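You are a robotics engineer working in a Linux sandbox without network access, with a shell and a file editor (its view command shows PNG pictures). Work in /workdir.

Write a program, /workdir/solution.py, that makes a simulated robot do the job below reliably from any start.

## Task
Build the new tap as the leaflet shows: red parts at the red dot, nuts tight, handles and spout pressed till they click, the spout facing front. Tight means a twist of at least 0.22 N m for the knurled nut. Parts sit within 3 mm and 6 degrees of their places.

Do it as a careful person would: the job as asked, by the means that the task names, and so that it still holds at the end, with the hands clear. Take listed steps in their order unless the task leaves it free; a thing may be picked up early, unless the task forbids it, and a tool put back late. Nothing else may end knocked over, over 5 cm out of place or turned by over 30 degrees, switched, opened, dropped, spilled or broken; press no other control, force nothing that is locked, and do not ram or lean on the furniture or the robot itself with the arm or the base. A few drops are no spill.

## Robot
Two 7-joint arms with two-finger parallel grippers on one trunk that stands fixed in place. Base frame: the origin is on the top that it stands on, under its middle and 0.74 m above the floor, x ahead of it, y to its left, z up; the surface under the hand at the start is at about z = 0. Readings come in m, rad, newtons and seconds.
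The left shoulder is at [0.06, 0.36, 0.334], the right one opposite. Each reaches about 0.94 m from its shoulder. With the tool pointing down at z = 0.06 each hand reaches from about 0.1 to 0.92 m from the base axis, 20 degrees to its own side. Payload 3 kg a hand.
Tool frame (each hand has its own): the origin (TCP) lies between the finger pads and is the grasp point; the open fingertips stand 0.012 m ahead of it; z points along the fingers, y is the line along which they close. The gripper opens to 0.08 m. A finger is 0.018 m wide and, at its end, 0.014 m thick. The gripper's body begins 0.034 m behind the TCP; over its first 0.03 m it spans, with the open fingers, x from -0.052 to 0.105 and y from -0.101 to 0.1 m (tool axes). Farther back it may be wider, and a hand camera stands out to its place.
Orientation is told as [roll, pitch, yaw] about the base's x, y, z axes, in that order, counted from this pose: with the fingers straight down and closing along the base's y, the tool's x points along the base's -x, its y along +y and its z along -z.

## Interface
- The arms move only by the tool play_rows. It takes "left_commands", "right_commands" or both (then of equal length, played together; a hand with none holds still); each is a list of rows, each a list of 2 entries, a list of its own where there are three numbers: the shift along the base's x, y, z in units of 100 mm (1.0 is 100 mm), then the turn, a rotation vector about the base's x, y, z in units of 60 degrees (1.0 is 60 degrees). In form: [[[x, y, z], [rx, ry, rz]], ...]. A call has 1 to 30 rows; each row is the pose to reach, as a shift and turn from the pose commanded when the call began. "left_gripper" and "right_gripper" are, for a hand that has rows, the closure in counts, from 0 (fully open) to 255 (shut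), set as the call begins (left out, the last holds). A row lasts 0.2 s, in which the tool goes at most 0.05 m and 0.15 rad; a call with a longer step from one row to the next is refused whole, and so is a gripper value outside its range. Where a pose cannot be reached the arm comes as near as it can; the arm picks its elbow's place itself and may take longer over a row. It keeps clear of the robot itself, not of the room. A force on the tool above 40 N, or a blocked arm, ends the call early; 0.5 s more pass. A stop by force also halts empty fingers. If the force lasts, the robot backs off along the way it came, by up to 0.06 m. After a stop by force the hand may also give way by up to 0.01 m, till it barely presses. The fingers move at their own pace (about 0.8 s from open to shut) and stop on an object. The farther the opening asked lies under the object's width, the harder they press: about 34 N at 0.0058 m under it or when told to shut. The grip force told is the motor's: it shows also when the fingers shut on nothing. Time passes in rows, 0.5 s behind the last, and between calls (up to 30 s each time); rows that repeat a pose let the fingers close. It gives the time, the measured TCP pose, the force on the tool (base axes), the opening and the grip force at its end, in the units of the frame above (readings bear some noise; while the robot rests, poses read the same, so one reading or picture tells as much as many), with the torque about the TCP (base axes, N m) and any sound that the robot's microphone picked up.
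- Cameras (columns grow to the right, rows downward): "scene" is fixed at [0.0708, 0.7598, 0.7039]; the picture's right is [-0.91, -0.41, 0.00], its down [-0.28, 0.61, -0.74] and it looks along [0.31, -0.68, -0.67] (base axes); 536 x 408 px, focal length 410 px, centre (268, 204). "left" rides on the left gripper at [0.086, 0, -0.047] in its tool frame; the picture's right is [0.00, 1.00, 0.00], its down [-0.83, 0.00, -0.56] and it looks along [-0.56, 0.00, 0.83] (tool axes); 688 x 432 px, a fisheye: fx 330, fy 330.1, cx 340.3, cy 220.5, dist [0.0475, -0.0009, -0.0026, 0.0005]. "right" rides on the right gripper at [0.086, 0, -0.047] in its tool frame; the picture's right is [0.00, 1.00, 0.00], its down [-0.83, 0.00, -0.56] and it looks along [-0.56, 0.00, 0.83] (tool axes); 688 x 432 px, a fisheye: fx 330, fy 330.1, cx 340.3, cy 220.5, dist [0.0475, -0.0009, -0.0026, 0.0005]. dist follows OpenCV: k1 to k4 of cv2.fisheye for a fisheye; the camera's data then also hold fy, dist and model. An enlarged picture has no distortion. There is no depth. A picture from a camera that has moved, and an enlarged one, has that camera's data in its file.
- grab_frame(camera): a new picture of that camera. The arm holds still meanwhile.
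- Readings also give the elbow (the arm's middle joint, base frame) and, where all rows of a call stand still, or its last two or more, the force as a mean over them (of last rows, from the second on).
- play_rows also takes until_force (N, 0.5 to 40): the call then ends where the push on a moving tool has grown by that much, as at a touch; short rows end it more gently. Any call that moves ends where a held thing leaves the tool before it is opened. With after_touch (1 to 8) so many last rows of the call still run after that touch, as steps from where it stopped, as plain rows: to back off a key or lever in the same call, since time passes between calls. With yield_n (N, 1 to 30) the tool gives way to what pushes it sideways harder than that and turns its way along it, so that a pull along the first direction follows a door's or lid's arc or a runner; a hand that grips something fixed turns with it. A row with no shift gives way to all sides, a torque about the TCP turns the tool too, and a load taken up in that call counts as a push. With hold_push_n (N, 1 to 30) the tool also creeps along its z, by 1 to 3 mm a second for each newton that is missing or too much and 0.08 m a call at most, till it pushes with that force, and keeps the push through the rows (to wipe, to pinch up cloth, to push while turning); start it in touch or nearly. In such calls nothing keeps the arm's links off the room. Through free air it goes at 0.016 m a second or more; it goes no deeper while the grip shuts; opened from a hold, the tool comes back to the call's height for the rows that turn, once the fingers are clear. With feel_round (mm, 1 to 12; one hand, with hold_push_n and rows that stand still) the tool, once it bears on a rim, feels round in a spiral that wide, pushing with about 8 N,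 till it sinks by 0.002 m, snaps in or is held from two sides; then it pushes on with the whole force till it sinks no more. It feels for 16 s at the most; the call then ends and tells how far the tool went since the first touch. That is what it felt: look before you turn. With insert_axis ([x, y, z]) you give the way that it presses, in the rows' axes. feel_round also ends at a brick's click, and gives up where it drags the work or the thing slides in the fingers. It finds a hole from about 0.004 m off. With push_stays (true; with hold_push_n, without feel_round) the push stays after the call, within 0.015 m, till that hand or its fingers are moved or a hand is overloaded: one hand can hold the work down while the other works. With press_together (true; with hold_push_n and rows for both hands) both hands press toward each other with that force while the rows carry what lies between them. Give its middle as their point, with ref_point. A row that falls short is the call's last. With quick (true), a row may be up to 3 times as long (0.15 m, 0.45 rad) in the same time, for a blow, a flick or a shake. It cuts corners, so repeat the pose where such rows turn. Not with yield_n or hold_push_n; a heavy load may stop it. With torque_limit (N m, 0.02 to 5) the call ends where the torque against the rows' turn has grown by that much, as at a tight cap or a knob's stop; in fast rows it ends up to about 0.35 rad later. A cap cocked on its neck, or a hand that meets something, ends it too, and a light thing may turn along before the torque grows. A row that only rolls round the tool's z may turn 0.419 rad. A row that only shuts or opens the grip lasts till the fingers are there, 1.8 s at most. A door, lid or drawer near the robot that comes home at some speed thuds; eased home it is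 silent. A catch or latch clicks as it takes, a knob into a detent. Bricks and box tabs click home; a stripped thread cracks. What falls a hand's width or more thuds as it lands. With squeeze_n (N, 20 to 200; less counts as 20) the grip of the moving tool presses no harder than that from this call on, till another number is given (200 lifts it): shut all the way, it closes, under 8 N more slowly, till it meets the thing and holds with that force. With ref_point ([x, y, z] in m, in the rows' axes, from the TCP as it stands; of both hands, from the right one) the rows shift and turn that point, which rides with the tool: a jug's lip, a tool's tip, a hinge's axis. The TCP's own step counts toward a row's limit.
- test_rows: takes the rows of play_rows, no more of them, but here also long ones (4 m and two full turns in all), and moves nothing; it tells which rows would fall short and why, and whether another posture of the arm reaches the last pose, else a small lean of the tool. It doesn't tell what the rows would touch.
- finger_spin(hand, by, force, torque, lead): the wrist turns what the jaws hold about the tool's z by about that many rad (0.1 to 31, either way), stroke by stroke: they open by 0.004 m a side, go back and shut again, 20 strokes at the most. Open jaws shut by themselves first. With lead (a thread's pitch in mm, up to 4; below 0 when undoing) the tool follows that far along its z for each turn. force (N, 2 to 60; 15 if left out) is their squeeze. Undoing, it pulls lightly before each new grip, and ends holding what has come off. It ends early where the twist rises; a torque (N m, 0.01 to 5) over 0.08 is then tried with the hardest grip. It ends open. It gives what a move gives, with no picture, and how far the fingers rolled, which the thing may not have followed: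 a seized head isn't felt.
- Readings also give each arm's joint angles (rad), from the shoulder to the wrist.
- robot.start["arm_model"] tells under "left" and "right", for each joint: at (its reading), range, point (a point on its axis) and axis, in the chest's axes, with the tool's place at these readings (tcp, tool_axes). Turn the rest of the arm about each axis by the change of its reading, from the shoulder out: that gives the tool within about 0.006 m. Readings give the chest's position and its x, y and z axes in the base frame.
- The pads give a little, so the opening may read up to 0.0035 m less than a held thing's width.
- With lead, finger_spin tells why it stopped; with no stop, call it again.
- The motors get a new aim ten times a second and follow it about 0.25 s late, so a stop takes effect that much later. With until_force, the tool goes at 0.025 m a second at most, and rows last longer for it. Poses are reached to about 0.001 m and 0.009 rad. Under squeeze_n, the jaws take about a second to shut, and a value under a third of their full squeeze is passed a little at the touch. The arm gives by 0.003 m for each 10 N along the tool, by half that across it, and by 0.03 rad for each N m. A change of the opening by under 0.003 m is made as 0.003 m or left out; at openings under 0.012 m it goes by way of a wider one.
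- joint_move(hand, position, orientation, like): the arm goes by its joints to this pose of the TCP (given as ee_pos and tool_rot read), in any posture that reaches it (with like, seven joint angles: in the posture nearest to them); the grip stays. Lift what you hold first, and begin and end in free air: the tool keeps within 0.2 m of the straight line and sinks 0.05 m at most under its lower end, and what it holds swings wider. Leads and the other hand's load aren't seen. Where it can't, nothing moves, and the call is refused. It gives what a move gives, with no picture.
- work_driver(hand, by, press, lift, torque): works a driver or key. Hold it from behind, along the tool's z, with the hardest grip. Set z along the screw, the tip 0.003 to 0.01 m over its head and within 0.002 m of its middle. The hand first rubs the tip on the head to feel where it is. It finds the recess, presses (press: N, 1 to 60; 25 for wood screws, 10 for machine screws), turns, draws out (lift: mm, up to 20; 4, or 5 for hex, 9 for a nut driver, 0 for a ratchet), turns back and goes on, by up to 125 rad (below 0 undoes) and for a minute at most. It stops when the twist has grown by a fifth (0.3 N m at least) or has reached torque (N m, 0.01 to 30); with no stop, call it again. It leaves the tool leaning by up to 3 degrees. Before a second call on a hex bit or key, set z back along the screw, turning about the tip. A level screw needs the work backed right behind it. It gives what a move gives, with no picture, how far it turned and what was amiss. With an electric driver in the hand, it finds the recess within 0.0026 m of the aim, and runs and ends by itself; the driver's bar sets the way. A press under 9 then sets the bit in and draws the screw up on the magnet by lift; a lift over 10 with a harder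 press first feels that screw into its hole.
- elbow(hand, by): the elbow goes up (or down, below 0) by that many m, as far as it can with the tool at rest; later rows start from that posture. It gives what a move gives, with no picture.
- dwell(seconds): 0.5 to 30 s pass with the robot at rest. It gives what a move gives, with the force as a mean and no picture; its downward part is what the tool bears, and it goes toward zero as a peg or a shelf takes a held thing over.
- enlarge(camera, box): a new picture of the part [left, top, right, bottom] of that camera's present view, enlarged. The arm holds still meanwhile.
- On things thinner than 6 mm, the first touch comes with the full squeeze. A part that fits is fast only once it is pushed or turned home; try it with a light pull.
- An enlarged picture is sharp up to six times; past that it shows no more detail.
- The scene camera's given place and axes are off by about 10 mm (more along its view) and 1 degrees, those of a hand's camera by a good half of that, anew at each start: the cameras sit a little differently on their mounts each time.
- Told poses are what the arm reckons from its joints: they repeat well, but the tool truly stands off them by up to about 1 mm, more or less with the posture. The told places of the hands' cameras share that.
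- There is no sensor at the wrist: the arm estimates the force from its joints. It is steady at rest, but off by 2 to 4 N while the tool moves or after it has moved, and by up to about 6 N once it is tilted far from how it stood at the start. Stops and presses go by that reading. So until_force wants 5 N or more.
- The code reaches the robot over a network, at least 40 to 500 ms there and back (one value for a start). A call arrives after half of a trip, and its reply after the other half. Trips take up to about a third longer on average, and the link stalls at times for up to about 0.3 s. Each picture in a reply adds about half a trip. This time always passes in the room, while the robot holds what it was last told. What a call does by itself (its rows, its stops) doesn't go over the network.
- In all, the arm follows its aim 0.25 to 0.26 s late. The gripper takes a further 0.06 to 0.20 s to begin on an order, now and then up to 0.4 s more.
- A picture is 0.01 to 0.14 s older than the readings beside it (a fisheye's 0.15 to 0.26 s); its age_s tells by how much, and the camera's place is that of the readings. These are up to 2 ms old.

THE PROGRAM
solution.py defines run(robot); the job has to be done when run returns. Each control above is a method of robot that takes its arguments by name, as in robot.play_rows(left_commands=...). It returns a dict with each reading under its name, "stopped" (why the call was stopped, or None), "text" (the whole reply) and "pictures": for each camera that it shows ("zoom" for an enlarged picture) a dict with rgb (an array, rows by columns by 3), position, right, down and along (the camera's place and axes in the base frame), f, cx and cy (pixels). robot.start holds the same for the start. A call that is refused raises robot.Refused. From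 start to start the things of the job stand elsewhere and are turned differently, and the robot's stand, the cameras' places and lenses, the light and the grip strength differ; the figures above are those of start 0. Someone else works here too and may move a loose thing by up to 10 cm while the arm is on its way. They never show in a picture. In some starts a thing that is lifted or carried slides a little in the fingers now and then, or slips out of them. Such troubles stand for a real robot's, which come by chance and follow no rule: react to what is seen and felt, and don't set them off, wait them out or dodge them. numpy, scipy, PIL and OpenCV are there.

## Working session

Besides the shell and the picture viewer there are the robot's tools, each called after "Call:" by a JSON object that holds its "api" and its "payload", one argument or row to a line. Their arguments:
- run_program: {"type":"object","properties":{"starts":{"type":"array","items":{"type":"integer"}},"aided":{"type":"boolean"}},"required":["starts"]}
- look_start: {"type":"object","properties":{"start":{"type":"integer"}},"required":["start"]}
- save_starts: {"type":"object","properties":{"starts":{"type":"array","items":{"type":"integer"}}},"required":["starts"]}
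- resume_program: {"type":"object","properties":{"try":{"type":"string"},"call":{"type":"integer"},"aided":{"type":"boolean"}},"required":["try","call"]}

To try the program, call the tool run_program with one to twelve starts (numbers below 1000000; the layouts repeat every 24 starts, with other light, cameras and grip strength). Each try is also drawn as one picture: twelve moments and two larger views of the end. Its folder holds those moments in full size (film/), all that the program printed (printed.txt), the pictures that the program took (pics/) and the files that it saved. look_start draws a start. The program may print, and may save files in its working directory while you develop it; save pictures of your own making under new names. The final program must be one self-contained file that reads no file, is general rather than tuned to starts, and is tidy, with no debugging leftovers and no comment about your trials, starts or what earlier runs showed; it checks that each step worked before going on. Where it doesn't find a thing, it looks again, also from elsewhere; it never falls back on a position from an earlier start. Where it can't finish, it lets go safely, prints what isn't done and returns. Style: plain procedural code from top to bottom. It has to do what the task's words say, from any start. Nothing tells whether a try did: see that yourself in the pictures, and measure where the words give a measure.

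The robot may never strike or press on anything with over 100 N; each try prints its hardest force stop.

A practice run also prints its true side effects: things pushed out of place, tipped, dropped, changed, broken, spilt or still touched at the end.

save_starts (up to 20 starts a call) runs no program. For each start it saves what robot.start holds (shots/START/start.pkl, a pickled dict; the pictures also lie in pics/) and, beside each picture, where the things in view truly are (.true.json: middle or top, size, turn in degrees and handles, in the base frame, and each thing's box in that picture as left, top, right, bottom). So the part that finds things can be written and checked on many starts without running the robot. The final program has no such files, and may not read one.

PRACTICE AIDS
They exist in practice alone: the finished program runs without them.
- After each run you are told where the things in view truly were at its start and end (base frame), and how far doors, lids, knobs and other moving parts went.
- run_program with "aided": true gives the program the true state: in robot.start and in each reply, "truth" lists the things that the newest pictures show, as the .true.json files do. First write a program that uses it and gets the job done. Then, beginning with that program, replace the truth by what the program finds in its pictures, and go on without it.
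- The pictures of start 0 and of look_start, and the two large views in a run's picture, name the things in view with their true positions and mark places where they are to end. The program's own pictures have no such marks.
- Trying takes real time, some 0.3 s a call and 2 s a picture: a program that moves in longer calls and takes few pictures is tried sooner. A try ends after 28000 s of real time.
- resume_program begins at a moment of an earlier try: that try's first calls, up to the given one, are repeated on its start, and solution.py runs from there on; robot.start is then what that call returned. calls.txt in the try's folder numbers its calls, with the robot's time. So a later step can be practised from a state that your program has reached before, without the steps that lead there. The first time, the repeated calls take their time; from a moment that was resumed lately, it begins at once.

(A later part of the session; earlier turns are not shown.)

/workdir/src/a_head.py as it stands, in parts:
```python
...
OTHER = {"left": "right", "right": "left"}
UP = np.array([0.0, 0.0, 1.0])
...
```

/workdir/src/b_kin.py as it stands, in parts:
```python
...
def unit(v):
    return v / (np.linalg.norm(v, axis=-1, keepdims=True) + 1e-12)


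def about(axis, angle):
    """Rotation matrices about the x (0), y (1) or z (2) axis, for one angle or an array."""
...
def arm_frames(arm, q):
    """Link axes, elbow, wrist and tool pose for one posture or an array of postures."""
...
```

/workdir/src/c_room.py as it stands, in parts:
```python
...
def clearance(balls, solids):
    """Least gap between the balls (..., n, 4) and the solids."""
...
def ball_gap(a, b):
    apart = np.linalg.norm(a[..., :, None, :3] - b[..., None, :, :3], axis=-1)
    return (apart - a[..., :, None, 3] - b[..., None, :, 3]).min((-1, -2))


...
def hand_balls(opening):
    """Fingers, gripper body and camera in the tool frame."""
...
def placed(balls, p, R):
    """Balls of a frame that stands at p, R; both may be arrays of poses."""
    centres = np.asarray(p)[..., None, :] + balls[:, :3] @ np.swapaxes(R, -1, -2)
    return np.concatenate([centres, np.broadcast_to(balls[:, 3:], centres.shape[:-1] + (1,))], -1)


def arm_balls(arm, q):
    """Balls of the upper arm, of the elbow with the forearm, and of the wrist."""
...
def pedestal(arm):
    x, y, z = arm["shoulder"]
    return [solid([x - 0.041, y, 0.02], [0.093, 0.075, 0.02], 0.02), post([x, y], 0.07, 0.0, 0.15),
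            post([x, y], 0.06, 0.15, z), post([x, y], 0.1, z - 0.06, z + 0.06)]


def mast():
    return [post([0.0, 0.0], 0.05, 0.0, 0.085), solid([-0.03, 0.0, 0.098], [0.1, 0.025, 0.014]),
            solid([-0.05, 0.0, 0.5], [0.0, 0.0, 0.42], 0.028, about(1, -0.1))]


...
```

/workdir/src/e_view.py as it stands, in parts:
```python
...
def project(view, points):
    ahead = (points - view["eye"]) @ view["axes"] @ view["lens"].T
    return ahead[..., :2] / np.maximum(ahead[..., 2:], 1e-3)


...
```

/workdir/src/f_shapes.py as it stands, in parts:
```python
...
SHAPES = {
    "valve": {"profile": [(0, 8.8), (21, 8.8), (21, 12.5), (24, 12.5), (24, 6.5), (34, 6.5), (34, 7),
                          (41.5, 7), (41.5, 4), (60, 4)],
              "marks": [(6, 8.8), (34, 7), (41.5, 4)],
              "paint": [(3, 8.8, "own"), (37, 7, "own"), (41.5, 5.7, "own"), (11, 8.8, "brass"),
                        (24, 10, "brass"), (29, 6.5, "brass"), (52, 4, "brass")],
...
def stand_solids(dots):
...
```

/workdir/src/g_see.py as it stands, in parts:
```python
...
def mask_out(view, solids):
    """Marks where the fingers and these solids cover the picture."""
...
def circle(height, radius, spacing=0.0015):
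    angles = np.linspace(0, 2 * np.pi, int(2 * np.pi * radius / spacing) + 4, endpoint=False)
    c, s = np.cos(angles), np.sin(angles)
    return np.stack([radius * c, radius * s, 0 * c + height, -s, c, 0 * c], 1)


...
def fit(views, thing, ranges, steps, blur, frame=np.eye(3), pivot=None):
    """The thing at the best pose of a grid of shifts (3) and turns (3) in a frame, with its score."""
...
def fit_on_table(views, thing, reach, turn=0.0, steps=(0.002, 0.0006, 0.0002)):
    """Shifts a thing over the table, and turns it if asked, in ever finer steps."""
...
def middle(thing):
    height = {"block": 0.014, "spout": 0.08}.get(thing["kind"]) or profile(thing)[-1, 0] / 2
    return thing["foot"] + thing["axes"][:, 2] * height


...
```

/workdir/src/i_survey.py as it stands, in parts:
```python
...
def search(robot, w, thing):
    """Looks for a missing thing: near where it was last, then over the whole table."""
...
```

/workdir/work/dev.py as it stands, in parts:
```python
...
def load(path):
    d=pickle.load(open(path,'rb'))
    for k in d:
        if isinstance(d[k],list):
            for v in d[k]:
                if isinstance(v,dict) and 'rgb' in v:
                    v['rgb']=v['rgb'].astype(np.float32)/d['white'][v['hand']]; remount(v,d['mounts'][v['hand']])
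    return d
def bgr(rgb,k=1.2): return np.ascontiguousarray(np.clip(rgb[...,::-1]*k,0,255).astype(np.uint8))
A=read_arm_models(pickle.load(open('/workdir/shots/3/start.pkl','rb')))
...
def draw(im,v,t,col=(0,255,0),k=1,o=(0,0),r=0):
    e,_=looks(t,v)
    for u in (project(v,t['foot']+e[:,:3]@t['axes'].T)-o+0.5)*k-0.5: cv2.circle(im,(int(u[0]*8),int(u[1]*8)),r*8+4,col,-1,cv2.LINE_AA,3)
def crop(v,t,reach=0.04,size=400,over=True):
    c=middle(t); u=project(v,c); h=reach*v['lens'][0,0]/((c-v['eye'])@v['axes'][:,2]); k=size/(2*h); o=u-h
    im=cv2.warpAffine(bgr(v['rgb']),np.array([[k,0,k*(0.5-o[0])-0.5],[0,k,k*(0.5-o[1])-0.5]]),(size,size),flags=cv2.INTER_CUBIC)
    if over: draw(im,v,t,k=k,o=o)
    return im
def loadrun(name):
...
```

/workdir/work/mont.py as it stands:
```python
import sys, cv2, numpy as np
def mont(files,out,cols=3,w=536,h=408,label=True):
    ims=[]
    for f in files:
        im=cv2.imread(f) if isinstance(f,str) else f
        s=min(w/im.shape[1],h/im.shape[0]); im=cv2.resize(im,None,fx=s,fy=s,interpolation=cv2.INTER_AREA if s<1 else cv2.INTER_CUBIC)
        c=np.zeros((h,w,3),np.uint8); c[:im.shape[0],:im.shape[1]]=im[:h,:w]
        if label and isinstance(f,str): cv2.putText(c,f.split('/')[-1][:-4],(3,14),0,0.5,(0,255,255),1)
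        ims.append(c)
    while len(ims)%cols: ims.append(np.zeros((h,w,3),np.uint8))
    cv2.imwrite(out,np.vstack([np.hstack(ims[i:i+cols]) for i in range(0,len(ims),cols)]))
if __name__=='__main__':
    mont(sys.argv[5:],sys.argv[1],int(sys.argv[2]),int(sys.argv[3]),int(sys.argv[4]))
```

```bash
cd /workdir && grep -c . runs/021_start0/log.txt; grep "limit\|blocked" runs/021_start0/log.txt | cut -c1-250; cat > work/t2.py <<'EOF'
exec(open('/workdir/work/dev.py').read())
import re
P=pickle.load(open('/workdir/runs/021_start0/probe.pkl','rb'))
for name,hand,q,qo,text,*rest in P:
    arm,other=A[hand],A[OTHER[hand]]
    f=arm_frames(arm,q); up,fo,wr=arm_balls(arm,q); hb=placed(hand_balls(0.05),f['p'],f['R'])
    why=re.search(r'\(row \d+: ([^;]*)',text); why=why.group(1)[-12:] if why else text[:8]
    if 'body' not in why and 'refus' not in why and 'itself' not in why: 
        if 'time' not in why: print(name,'--',why,end='; ')
        continue
    S={'other':pedestal(other),'own':pedestal(arm),'mast':mast()}[name]
    g=lambda b:' '.join('%3d'%min(999,clearance(b,[s])*1000) for s in S)
    lean=np.arcsin(f['R'][2,0]); d=f['p']-S[1][:3]*(name!='mast'); d[2]=0; dl=f['R'].T@unit(-d)
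    print('\n'+name,why,'z%.2f l%.1f r%.3f dir%4d'%(f['p'][2],lean,np.linalg.norm(d),np.degrees(np.arctan2(dl[1],dl[0]))),'| hand',g(hb),'| flange',g(wr[2:]),'| wrist',g(wr[:2]),'| fore %d'%(1000*clearance(fo,S)),'up %d'%(1000*ball_gap(np.vstack([wr,hb]),up)),end='')
EOF
python3 work/t2.py
```

```text
82
387 !! left [ 0.189 -0.138  0.045] stops so far: 1, the hardest at 54 N stopped in row 2 (left hand): the force on the tool passed its limit at 54 N (the readings are from after the stop); the commanded pose is now the measured one

other robot's body z0.08 l-0.0 r0.193 dir -30 | hand  72  31  41 103 | flange 144  85  81  46 | wrist 214 145 105  65 | fore 132 up 351
other refused z0.03 l-0.3 r0.260 dir -16 | hand  68  64 101 175 | flange 133 102  82  42 | wrist 114  28  23  29 | fore 43 up 389other -- he other arm; other -- he other arm; 
other robot's body z0.03 l-0.3 r0.142 dir-164 | hand  48  34  60 144 | flange 114  64  74  64 | wrist 157  65  26  -5 | fore 69 up 386other -- he other arm; 
other refused z0.07 l0.4 r0.260 dir 153 | hand 111 105 115 131 | flange 146 100  68  28 | wrist 251 189 144 104 | fore 155 up 304other -- he other arm; 
other robot's body z0.14 l0.4 r0.145 dir  60 | hand  85  29  18  18 | flange 188 100  50  13 | wrist 257 199 167 127 | fore 163 up 309other -- he other arm; other -- he other arm; other -- he other arm; 
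other robot's body z0.07 l-0.3 r0.208 dir -68 | hand  73  27  37  92 | flange 141  53  48  45 | wrist 156  68  30  -2 | fore 66 up 386other -- he other arm; other -- he other arm; other -- he other arm; other -- he other arm; 
other robot's body z0.14 l0.4 r0.132 dir -28 | hand  96  37   0   9 | flange 198 112  74  35 | wrist 272 183  72  29 | fore 126 up 377other -- he other arm; other -- he other arm; 
other refused z0.03 l-0.3 r0.260 dir -82 | hand  58  81  97 153 | flange 119  97 107 115 | wrist 257 233 227 189 | fore 202 up 265
other robot's body z0.08 l-0.3 r0.188 dir -38 | hand  53  29  39  91 | flange 136  43  29 -10 | wrist 151  63  27  -3 | fore 55 up 379
other refused z0.03 l-0.0 r0.260 dir  20 | hand  61  84 102 165 | flange 149 144 153 113 | wrist 244 215 211 174 | fore 209 up 290
other robot's body z0.03 l0.4 r0.201 dir -83 | hand  25  32  57 140 | flange  95  59  69  90 | wrist 185 120  91  51 | fore 131 up 354other -- he other arm; 
other robot's body z0.03 l-0.0 r0.202 dir -24 | hand  37  32  57 150 | flange 110  85  94  55 | wrist 207 176 169 133 | fore 188 up 309
other robot's body z0.03 l0.4 r0.160 dir  44 | hand  24  31  45 120 | flange 103  76  86  91 | wrist 191 173 181 161 | fore 164 up 317
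other refused z0.03 l-0.3 r0.260 dir  -7 | hand  46  58  97 181 | flange 130 100  79  39 | wrist 143  93  87  63 | fore 101 up 369other -- he other arm; other -- he other arm; own -- he shoulder); own -- he shoulder); own -- he shoulder); own -- he shoulder); 
own robot's body z0.14 l0.4 r0.176 dir   6 | hand 117  73  31  13 | flange 220 148 121  81 | wrist 282 184  56  10 | fore 35 up 111own -- he shoulder); 
own robot's body z0.14 l-0.3 r0.228 dir-111 | hand 130  77  79  61 | flange 223 140 105  66 | wrist 274 176  51   7 | fore 34 up 108own -- he shoulder); 
own robot's body z0.07 l0.4 r0.207 dir-112 | hand  65  23  33  94 | flange 134  47  42  42 | wrist 146  54  23   0 | fore 41 up 106own -- he shoulder); 
own refused z0.07 l0.4 r0.280 dir -60 | hand 141 132 145 156 | flange 205 170 175 153 | wrist 232 158 114  74 | fore 88 up 154
own refused z0.07 l0.0 r0.280 dir -81 | hand 115 104 113 125 | flange 179 130 130 109 | wrist 202 121  71  31 | fore 64 up 126own -- he shoulder); 
own refused z0.03 l-0.0 r0.280 dir -32 | hand  87 116 132 179 | flange 166 153 163 133 | wrist 162  92  73  41 | fore 80 up 139
own refused z0.07 l-0.3 r0.280 dir 121 | hand 127 130 142 150 | flange 193 164 167 144 | wrist 225 154 103  63 | fore 76 up 146own -- he shoulder); own -- he shoulder); 
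own robot's body z0.14 l-0.3 r0.210 dir-148 | hand 142 109 113  89 | flange 236 161 134  94 | wrist 286 183  57  12 | fore 27 up 112own -- he shoulder); 
own robot's body z0.07 l0.4 r0.207 dir 110 | hand  71  23  33  94 | flange 131  48  44  45 | wrist 144  54  22  -2 | fore 40 up 107
own refused z0.03 l0.4 r0.280 dir -99 | hand  72  98 115 164 | flange 128 114 124 133 | wrist 174 110  88  51 | fore 85 up 145
own refused z0.14 l-0.3 r0.280 dir-110 | hand 182 124 128 104 | flange 251 179 155 115 | wrist 278 186  96  55 | fore 76 up 138
own refused z0.07 l-0.0 r0.280 dir 127 | hand 124 122 132 139 | flange 186 143 144 121 | wrist 212 121  72  32 | fore 66 up 127own -- he shoulder); 
own robot's body z0.07 l-0.3 r0.222 dir -40 | hand  58  59  69 103 | flange 142  68  64  24 | wrist 211 115  54  14 | fore 32 up 104
own robot's body z0.03 l0.4 r0.210 dir 113 | hand  41  26  49 138 | flange  96  35  45  45 | wrist 176  82  44   7 | fore 46 up 116
own robot's body z0.08 l0.4 r0.213 dir  72 | hand  91  53  68 105 | flange 161  93  95  86 | wrist 218 119  45   5 | fore 36 up 107
own refused z0.03 l-0.3 r0.280 dir  75 | hand  72  99 115 162 | flange 127 113 123 124 | wrist 140  67  54  32 | fore 66 up 133own -- he shoulder); own -- he shoulder); own -- he shoulder); own -- he shoulder); 
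own refused z0.03 l-0.0 r0.280 dir -63 | hand  94 113 128 167 | flange 145 128 137 133 | wrist 157  94  76  43 | fore 82 up 141own -- he shoulder); own -- he shoulder); 
mast robot's body z0.03 l0.4 r0.113 dir-151 | hand  -6 -33  20 | flange  26   7 -19 | wrist  84  59  -8 | fore -5 up 226
mast robot's body z0.14 l-0.3 r0.116 dir  15 | hand  65  37 -10 | flange 140 111   7 | wrist 198 175  22 | fore 69 up 191
mast robot's body z0.14 l0.4 r0.109 dir 146 | hand  57  48   4 | flange 134 106  -6 | wrist 154 133  20 | fore 61 up 189
mast robot's body z0.14 l0.0 r0.096 dir -69 | hand  42  14  -9 | flange 149 118   8 | wrist 207 182   1 | fore 71 up 209
mast robot's body z0.08 l-0.3 r0.145 dir  -1 | hand   1 -12  -8 | flange  86  70  15 | wrist 109  81   5 | fore 38 up 237
mast refused z0.03 l-0.0 r0.240 dir -74 | hand  88  67 117 | flange 122  94 136 | wrist 124  89  82 | fore 91 up 141
mast robot's body z0.14 l-0.0 r0.107 dir  -4 | hand  65  37 -13 | flange 152 120  58 | wrist 207 180   0 | fore 69 up 216
mast robot's body z0.03 l-0.0 r0.087 dir 170 | hand -13 -20  11 | flange  42  13  27 | wrist  98  72   3 | fore 57 up 222
mast robot's body z0.03 l0.4 r0.140 dir-100 | hand -16 -17  10 | flange  41  24  32 | wrist 109  82   3 | fore 59 up 273
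mast robot's body z0.07 l-0.0 r0.158 dir  84 | hand  27  -1  35 | flange  99  69  57 | wrist 142 117  -5 | fore 6 up 253
mast robot's body z0.03 l-0.3 r0.197 dir  51 | hand  48  24  76 | flange  73  45  80 | wrist  86  58   7 | fore 28 up 290
mast refused z0.07 l0.0 r0.240 dir  57 | hand 106  80 132 | flange 155 120 151 | wrist 160 126  80 | fore 100 up 156
mast robot's body z0.14 l-0.0 r0.126 dir  49 | hand  60  27  38 | flange 158 124  50 | wrist 206 181  -3 | fore 61 up 148
mast robot's body z0.07 l0.4 r0.119 dir -87 | hand  16  -3   1 | flange  84  63  34 | wrist 156 129  -1 | fore 53 up 268
```

```bash
cd /workdir && sed -i "s/if 'body' not in why and 'refus' not in why and 'itself' not in why: /if 'other' not in why:/; s/        if 'time' not in why: print(name,'--',why,end='; ')/        pass/" work/t2.py && python3 work/t2.py; python3 - <<'EOF'
import pickle,re
P=pickle.load(open('/workdir/runs/021_start0/probe.pkl','rb'))
print(); print(set(re.sub(r'[\d.]+','',m) for p in P for m in re.findall(r'\(row \d+: ([^;]*)',p[4])), P[3][3])
EOF
```

```text
other he other arm z0.14 l0.4 r0.247 dir 152 | hand 143 106 100  77 | flange 195 123  64  17 | wrist 264 194 132  92 | fore 143 up 335
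other he other arm z0.07 l0.0 r0.175 dir-163 | hand  63  49  59 103 | flange 136  74  68  28 | wrist 226 159 124  84 | fore 136 up 335
other he other arm z0.14 l0.0 r0.151 dir -43 | hand  92  35  20  21 | flange 193  99  27 -11 | wrist 268 184  92  51 | fore 127 up 352
other he other arm z0.14 l0.0 r0.195 dir  -1 | hand 118  40  20  39 | flange 204 131  89  49 | wrist 274 190 101  60 | fore 137 up 339
other he other arm z0.14 l-0.3 r0.189 dir -55 | hand 112  37  25  25 | flange 192  94  28  -9 | wrist 238 160  96  56 | fore 115 up 351
other he other arm z0.14 l0.4 r0.171 dir  97 | hand 101  17   2  27 | flange 188  87  22 -10 | wrist 220 152 108  68 | fore 128 up 350
other he other arm z0.03 l-0.0 r0.157 dir 154 | hand  22  34  57 134 | flange  89  42  51  11 | wrist 182 125 113  78 | fore 118 up 344
other he other arm z0.14 l-0.3 r0.248 dir  15 | hand 129  58  61  79 | flange 221 137  80  29 | wrist 247 153  53  13 | fore 91 up 380
other he other arm z0.14 l-0.0 r0.175 dir -41 | hand  93  51  42  32 | flange 196 108  51  11 | wrist 281 200 118  78 | fore 145 up 338
other he other arm z0.14 l-0.0 r0.195 dir  10 | hand 122  41  23  39 | flange 213 131  89  49 | wrist 264 179  82  41 | fore 126 up 367
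other he other arm z0.14 l-0.0 r0.146 dir-157 | hand  88  43  32  32 | flange 192  99  39   0 | wrist 266 183  90  50 | fore 128 up 353
other he other arm z0.03 l-0.0 r0.160 dir-162 | hand  34  35  62 139 | flange  91  44  53  13 | wrist 191 143 134  98 | fore 127 up 333
other he other arm z0.03 l0.0 r0.158 dir-171 | hand  34  32  59 139 | flange  91  42  51  11 | wrist 191 138 127  91 | fore 124 up 337
other he other arm z0.14 l0.0 r0.146 dir  49 | hand  88  28   9  19 | flange 193  96  18 -21 | wrist 267 183  90  49 | fore 130 up 354
other he other arm z0.14 l0.0 r0.179 dir-124 | hand  95  40  32  26 | flange 198 105  43   3 | wrist 283 204 124  84 | fore 150 up 335
other he other arm z0.14 l-0.0 r0.190 dir-123 | hand 104  47  41  29 | flange 205 111  53  14 | wrist 296 223 153 112 | fore 169 up 319
{'joint  at its end ( is at the shoulder)', "the arm would meet the robot's body", 'joint ,  at its end ( is at the shoulder)', 'the arm would meet the other arm'} [-0.028 -0.408  0.016  1.318  0.007  2.232 -0.012]
```

```bash
cd /workdir && grep -h "calibrated\|close" runs/020_start9/log.txt runs/020_start6/log.txt | tr -s ' ' | tr '\n' ';'; grep -h "PLAN" runs/020_start9/log.txt | cut -c1-40 | tr '\n' ';'; cat > work/t1.py <<'EOF'
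exec(open('/workdir/work/dev.py').read())
ims=[]
for run,idx in (('020_start6',[19]),('020_start9',[18,25])):
    V,w=loadrun(run)
    for i in idx:
        v=V[i]; print(v['tag'],v['hand'])
        ims.append(crop(v,v['thing'],0.045,330,1)); 
        if i==19: ims.append(crop(dict(v,rgb=v['rgb']*v['free'][...,None]),v['thing'],0.045,330,0))
cv2.imwrite('/workdir/work/o.png',np.hstack(ims))
EOF
python3 work/t1.py
```

```text
39 calibrated left 16 [271.5 41.5 280. -59.4] 0.22;78 calibrated right 17 [272. 41.1 281.2 -59.8] 0.32;92 close 0.44 err[-1. -0.5 0. ] #6;121 close 0.47 err[-0.5 0.6 0. ] #9;144 close 0.35 err[-1.4 -0.2 0.5] #12;314 close 0.39 err[-0.1 -0.1 0.5] #15;473 close 0.28 err[1. 0.6 0. ] #18;526 close 0.3 err[0.6 0.3 0. ] #21;546 close 0.32 err[0.9 0.1 0. ] #22;578 close 0.35 err[ 0.8 -2. 0.5] #25;611 close 0.32 err[-1.1 -1.1 0.5] #28;638 close 0.36 err[-0.1 -0.7 0. ] tilt3/3.0 #32;667 close 0.36 err[ 1. -0.3 0.5] tilt4/4.0 yaw-96.0/-98.3 #37;760 close 0.05 err[-30.5 64.3 -67.5] tilt92/0.0 yaw-33.0/0.0 #40;774 close 0.11 err[-19.4 -59.5 -67.5] tilt92/0.0 yaw-33.0/0.0 #42;780 close 0.11 err[-24.6 -63.5 -67.5] tilt92/0.0 yaw-33.0/0.0 #44;785 close 0.13 err[-25.3 -61.2 -67.5] tilt92/0.0 yaw-33.0/0.0 #46;45 calibrated left 13 [ 241. -136.5 242. -239.8] 0.4;85 calibrated right 18 [ 240.6 -136.9 242.6 -239. ] 0.54;104 close 0.4 err[1.1 0.9 0. ] #6;130 close 0.53 err[-0.7 -0.3 0. ] #9;159 close 0.47 err[0.8 0. 0. ] #10;200 close 0.54 err[-0.5 -0.7 0.5] #13;374 close 0.54 err[0.3 0.3 0.5] #16;534 close 0.08 err[1.9 0.3 0. ] #19;538 close 0.32 err[ 1.7 -0. 0. ] #20;573 close 0.24 err[-0.1 1.1 0. ] #24;601 close 0.33 err[ 1. -0.4 0. ] #25;632 close 0.43 err[-0.1 -0.1 0.5] #28;664 close 0.37 err[ 1. -0.5 0.5] #29;705 close 0.45 err[0.3 0.2 0.5] #32;732 close 0.33 err[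 0.8 -0.5 0.5] #33;761 close 0.43 err[-0.4 0.8 0.1] tilt3/3.7 #37;796 close 0.4 err[0.8 0.4 0.5] tilt4/4.0 yaw-93.0/-94.2 #42;898 close 0.05 err[-96.4 -9. -67.5] tilt91/0.0 yaw-114.0/0.0 #45;905 close 0.03 err[ 6.2 -2.8 -67.5] tilt91/0.0 yaw-114.0/0.0 #47;911 close 0.18 err[ 11.7 44.5 -67.5] tilt91/0.0 yaw-114.0/0.0 #49;78 PLAN valve red ('right', np.float64(0;110 PLAN valve blue ('right', np.float64;139 PLAN nut red ('right', np.float64(0.;310 PLAN nut blue ('right', np.float64(0;464 PLAN shroud red ('left', np.float64(;503 PLAN shroud blue ('left', np.float64;508 PLAN shroud blue ('right', np.float6;520 PLAN shroud blue ('right', np.float6;543 PLAN shroud blue ('right', np.float6;568 PLAN handle red ('left', np.float64(;607 PLAN handle blue ('left', np.float64;634 PLAN rod rod ('left', np.float64(0.2;662 PLAN spout spout ('left', np.float64;752 PLAN spout spout ('left', np.float64;763 PLAN spout spout ('right', np.float6;777 PLAN spout spout ('right', np.float6;782 PLAN spout spout ('right', np.float6;close left
close left
close left
```

View /workdir/work/o.png

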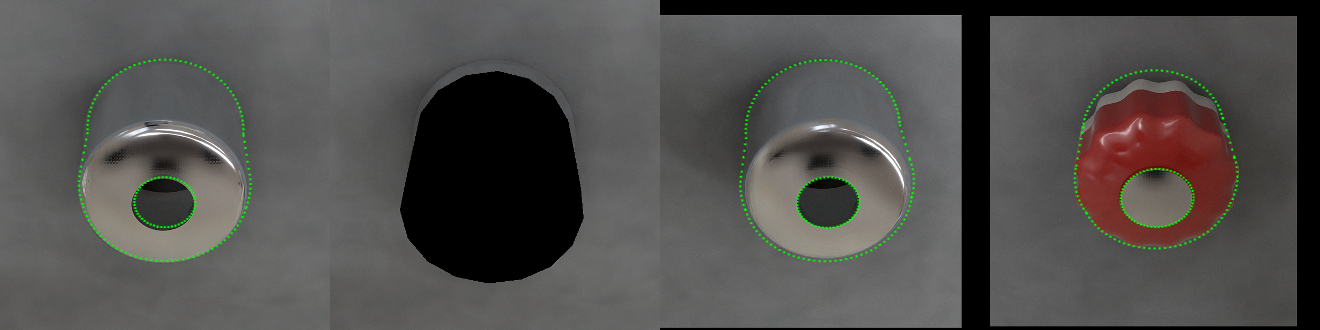

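```bash
cd /workdir && cat > work/t3.py <<'EOF'
exec(open('/workdir/work/dev.py').read())
S={k:[] for k in SHAPES}
for run in ('019_start0','020_start6','020_start7','020_start8','020_start9','020_start10'):
    V,w=loadrun(run)
    for v in V:
        if v['tag']=='close' and v['thing']['kind'] in S and v['thing']['score']>0.22:
            c=[t for t in v['truth'] if v['thing']['kind'] in t['name'] and np.linalg.norm(t['centre']-middle(v['thing']))<0.004]
            if c: S[v['thing']['kind']].append((v,dict(v['thing']),np.array(c[0]['centre'])))
def score(kind):
    return np.mean([fit([v],t,[0.0008,0.0008,0,0,0,0],[0.0004]*6,0.0003)['score'] for v,t,c in S[kind]])
forms={'shroud':(lambda x:([(0,x[0]),(2,x[1]),(x[2],x[3]),(x[4],x[5]),(x[6],x[7]),(36,x[8])],[(36,x[9])]),[23,22.5,30,22,33.5,21,35.5,19,17,7.6]),
 'handle':(lambda x:([(0,x[0]),(x[1],x[2]),(x[3],x[4]),(x[5],x[6]),(x[5],x[7]),(31,x[7])],[(31,x[7])]),[21,24,21,27.5,19.5,30,16,9]),
 'rod':(lambda x:([(0,x[0]),(x[1],x[0]),(x[1],x[2]),(x[3],x[4]),(80,x[5])],[]),[2,64,7,78,7,5])}
for kind,(form,x) in forms.items():
    x=np.array(x,float)
    def f(x):
        SHAPES[kind]['profile'],SHAPES[kind]['marks']=form(x)
        z=np.array(SHAPES[kind]['profile'])[:,0]
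        return score(kind) if (np.diff(z)>=0).all() else 0
    best=first=f(x)
    for step in (0.8,0.8,0.4,0.4,0.2):
        for i in range(len(x)):
            for d in (step,-step):
                y=x.copy(); y[i]+=d; s=f(y)
                if s>best: best,x=s,y; break
        f(x)
        for v,t,c in S[kind]: t.update(fit([v],t,[0.0012,0.0012,0,0,0,0],[0.0002]*6,0.0003))
    e=np.array([v['tool'][1].T@(c-middle(t)) for v,t,c in S[kind]])*1000
    print(kind,len(S[kind]),round(first,2),round(best,2),np.round(x,1),'err in tool',e.mean(0),e.std(0))
EOF
time python3 work/t3.py
```

```text
shroud 15 0.38 0.53 [23.4 23.5 30.4 21.2 32.1 21.  35.1 19.  17.   7.8] err in tool [-0.4216 -0.0236 -0.0088] [0.6125 0.3219 0.0422]
handle 13 0.45 0.5 [19.  23.2 21.8 26.3 19.5 30.2 16.   9. ] err in tool [-0.0729  0.2486 -0.5037] [0.8241 0.6021 0.048 ]
rod 5 0.36 0.41 [ 2.  64.6  7.  77.2  7.   4.2] err in tool [ 0.2164  0.3648 -0.1   ] [0.4918 0.5539 0.0856]
real	0m18.946s
user	0m18.153s
sys	0m0.964s
```

```bash
cd /workdir && cat > work/t1.py <<'EOF'
exec(open('/workdir/work/dev.py').read())
ims=[]
for run,idx in (('020_start9',[40,41]),('020_start6',[46])):
    V,w=loadrun(run)
    for i in idx:
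        v=V[i]; t=[t for t in v['truth'] if 'spout' in t['name']][0]
        ims.append(crop(v,dict(kind='block',foot=np.array(t['centre'])-0.014*UP,axes=np.eye(3)),0.11,330,0))
    print({k:x for k,x in t.items() if k!='box'})
V,w=loadrun('020_start4')
v=[v for v in V if v['tag']=='wide'][-1]
im=bgr(v['rgb'])
s=stand_solids(w['dots'])[0]
for sx,sy in ((1,1),(1,-1),(-1,-1),(-1,1)):
    u=project(v,s[:3]+s[7:].reshape(3,3)@(s[3:6]*[sx,sy,1])); cv2.circle(im,tuple(u.astype(int)),2,(0,255,0),-1)
u=project(v,s[:3]+0.025*UP).astype(int); h=int(0.14*v['lens'][0,0]/np.linalg.norm(s[:3]-v['eye']))
ims.append(cv2.resize(cv2.getRectSubPix(im,(2*h,2*h),(float(u[0]),float(u[1]))),(330,330),interpolation=cv2.INTER_AREA))
cv2.imwrite('/workdir/work/o.png',np.hstack(ims))
EOF
python3 work/t1.py
```

```text
{'name': 'curved spout', 'centre': [0.179, 0.064, 0.012], 'size': [0.028, 0.11, 0.159], 'yaw': 57.0, 'tilt': 92, 'foot_top_z': [-0.005, 0.029]}
{'name': 'curved spout', 'centre': [0.331, 0.0, 0.012], 'size': [0.028, 0.11, 0.159], 'yaw': -24.0, 'tilt': 91, 'foot_top_z': [-0.004, 0.029]}
```

View /workdir/work/o.png

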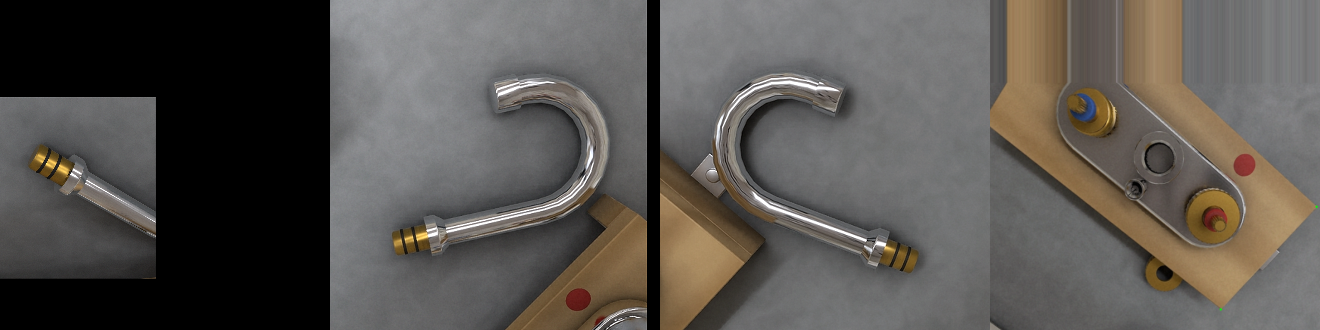

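```bash
cd /workdir && cat > work/t4.py <<'EOF'
exec(open('/workdir/work/dev.py').read())
SHAPES['spout']={'profile':[(0,9.5),(160,9)]}
D=[]
for run,i in (('020_start9',41),('020_start6',46),('020_start9',43),('020_start6',48)):
    V,w=loadrun(run); v=mask_out(V[i],stand_solids(w['dots'])); t=[t for t in v['truth'] if 'spout' in t['name']][0]
    best=None
    for roll in (1,-1):
        for h in np.arange(24)*np.pi/12:
            ax=about(2,h)@about(1,np.radians(91.5))@about(2,roll*np.pi/2)
            g=dict(kind='spout',colour=None,axes=ax,foot=np.array(t['centre'])-ax@[0.041,0,0.0795]); g['foot'][2]=0.0146
            g=fit_on_table([v],g,0.008,0.13,steps=(0.003,))
            if not best or g['score']>best['score']: best=g
    best=fit_on_table([v],best,0.004,0.04); D.append((v,best,np.array(t['centre']))); print(best['score'])
x=np.array([0.0415,0.104,0.008])
def f(x):
    global ARCH_RADIUS,ARCH_BEGIN,TUBE_RADIUS
    ARCH_RADIUS,ARCH_BEGIN,TUBE_RADIUS=x
    return np.mean([fit_on_table([v],t,0.003,0.02,steps=(0.001,0.0004))['score'] for v,t,c in D])
b=f(x)
for step in (0.001,0.001,0.0005):
    for i in (0,2):
        for d in (step,-step):
            y=x.copy(); y[i]+=d; s=f(y)
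            if s>b: b,x=s,y; break
f(x); print(x,b)
ims=[]
for v,t,c in D:
    t=fit_on_table([v],t,0.003,0.02,steps=(0.001,0.0004)); print((c-t['foot'])@t['axes'])
    im=crop(v,dict(t,foot=t['foot']+t['axes'][:,0]*0.04),0.1,660,0); u=project(v,middle(t)+t['axes'][:,0]*0.04); h=0.1*v['lens'][0,0]/((middle(t)+t['axes'][:,0]*0.04-v['eye'])@v['axes'][:,2]); k=330/h
    draw(im,v,t,k=k,o=u-h)
    for z in (0,0.01,0.02,0.03): cv2.circle(im,tuple(((project(v,t['foot']+t['axes'][:,2]*z)-u+h)*k).astype(int)),2,(0,0,255),-1)
    ims.append(im)
cv2.imwrite('/workdir/work/o.png',np.hstack(ims[:2]))
EOF
python3 work/t4.py
```

```text
0.49478359554266477
0.5187403760991373
0.4817809875591484
0.4698249587474284
[0.0415 0.104  0.0085] 0.5529239127346668
[ 0.0386 -0.0005  0.0787]
[0.041  0.0005 0.0788]
[ 0.04   -0.0005  0.0791]
[0.0414 0.0005 0.0797]
```

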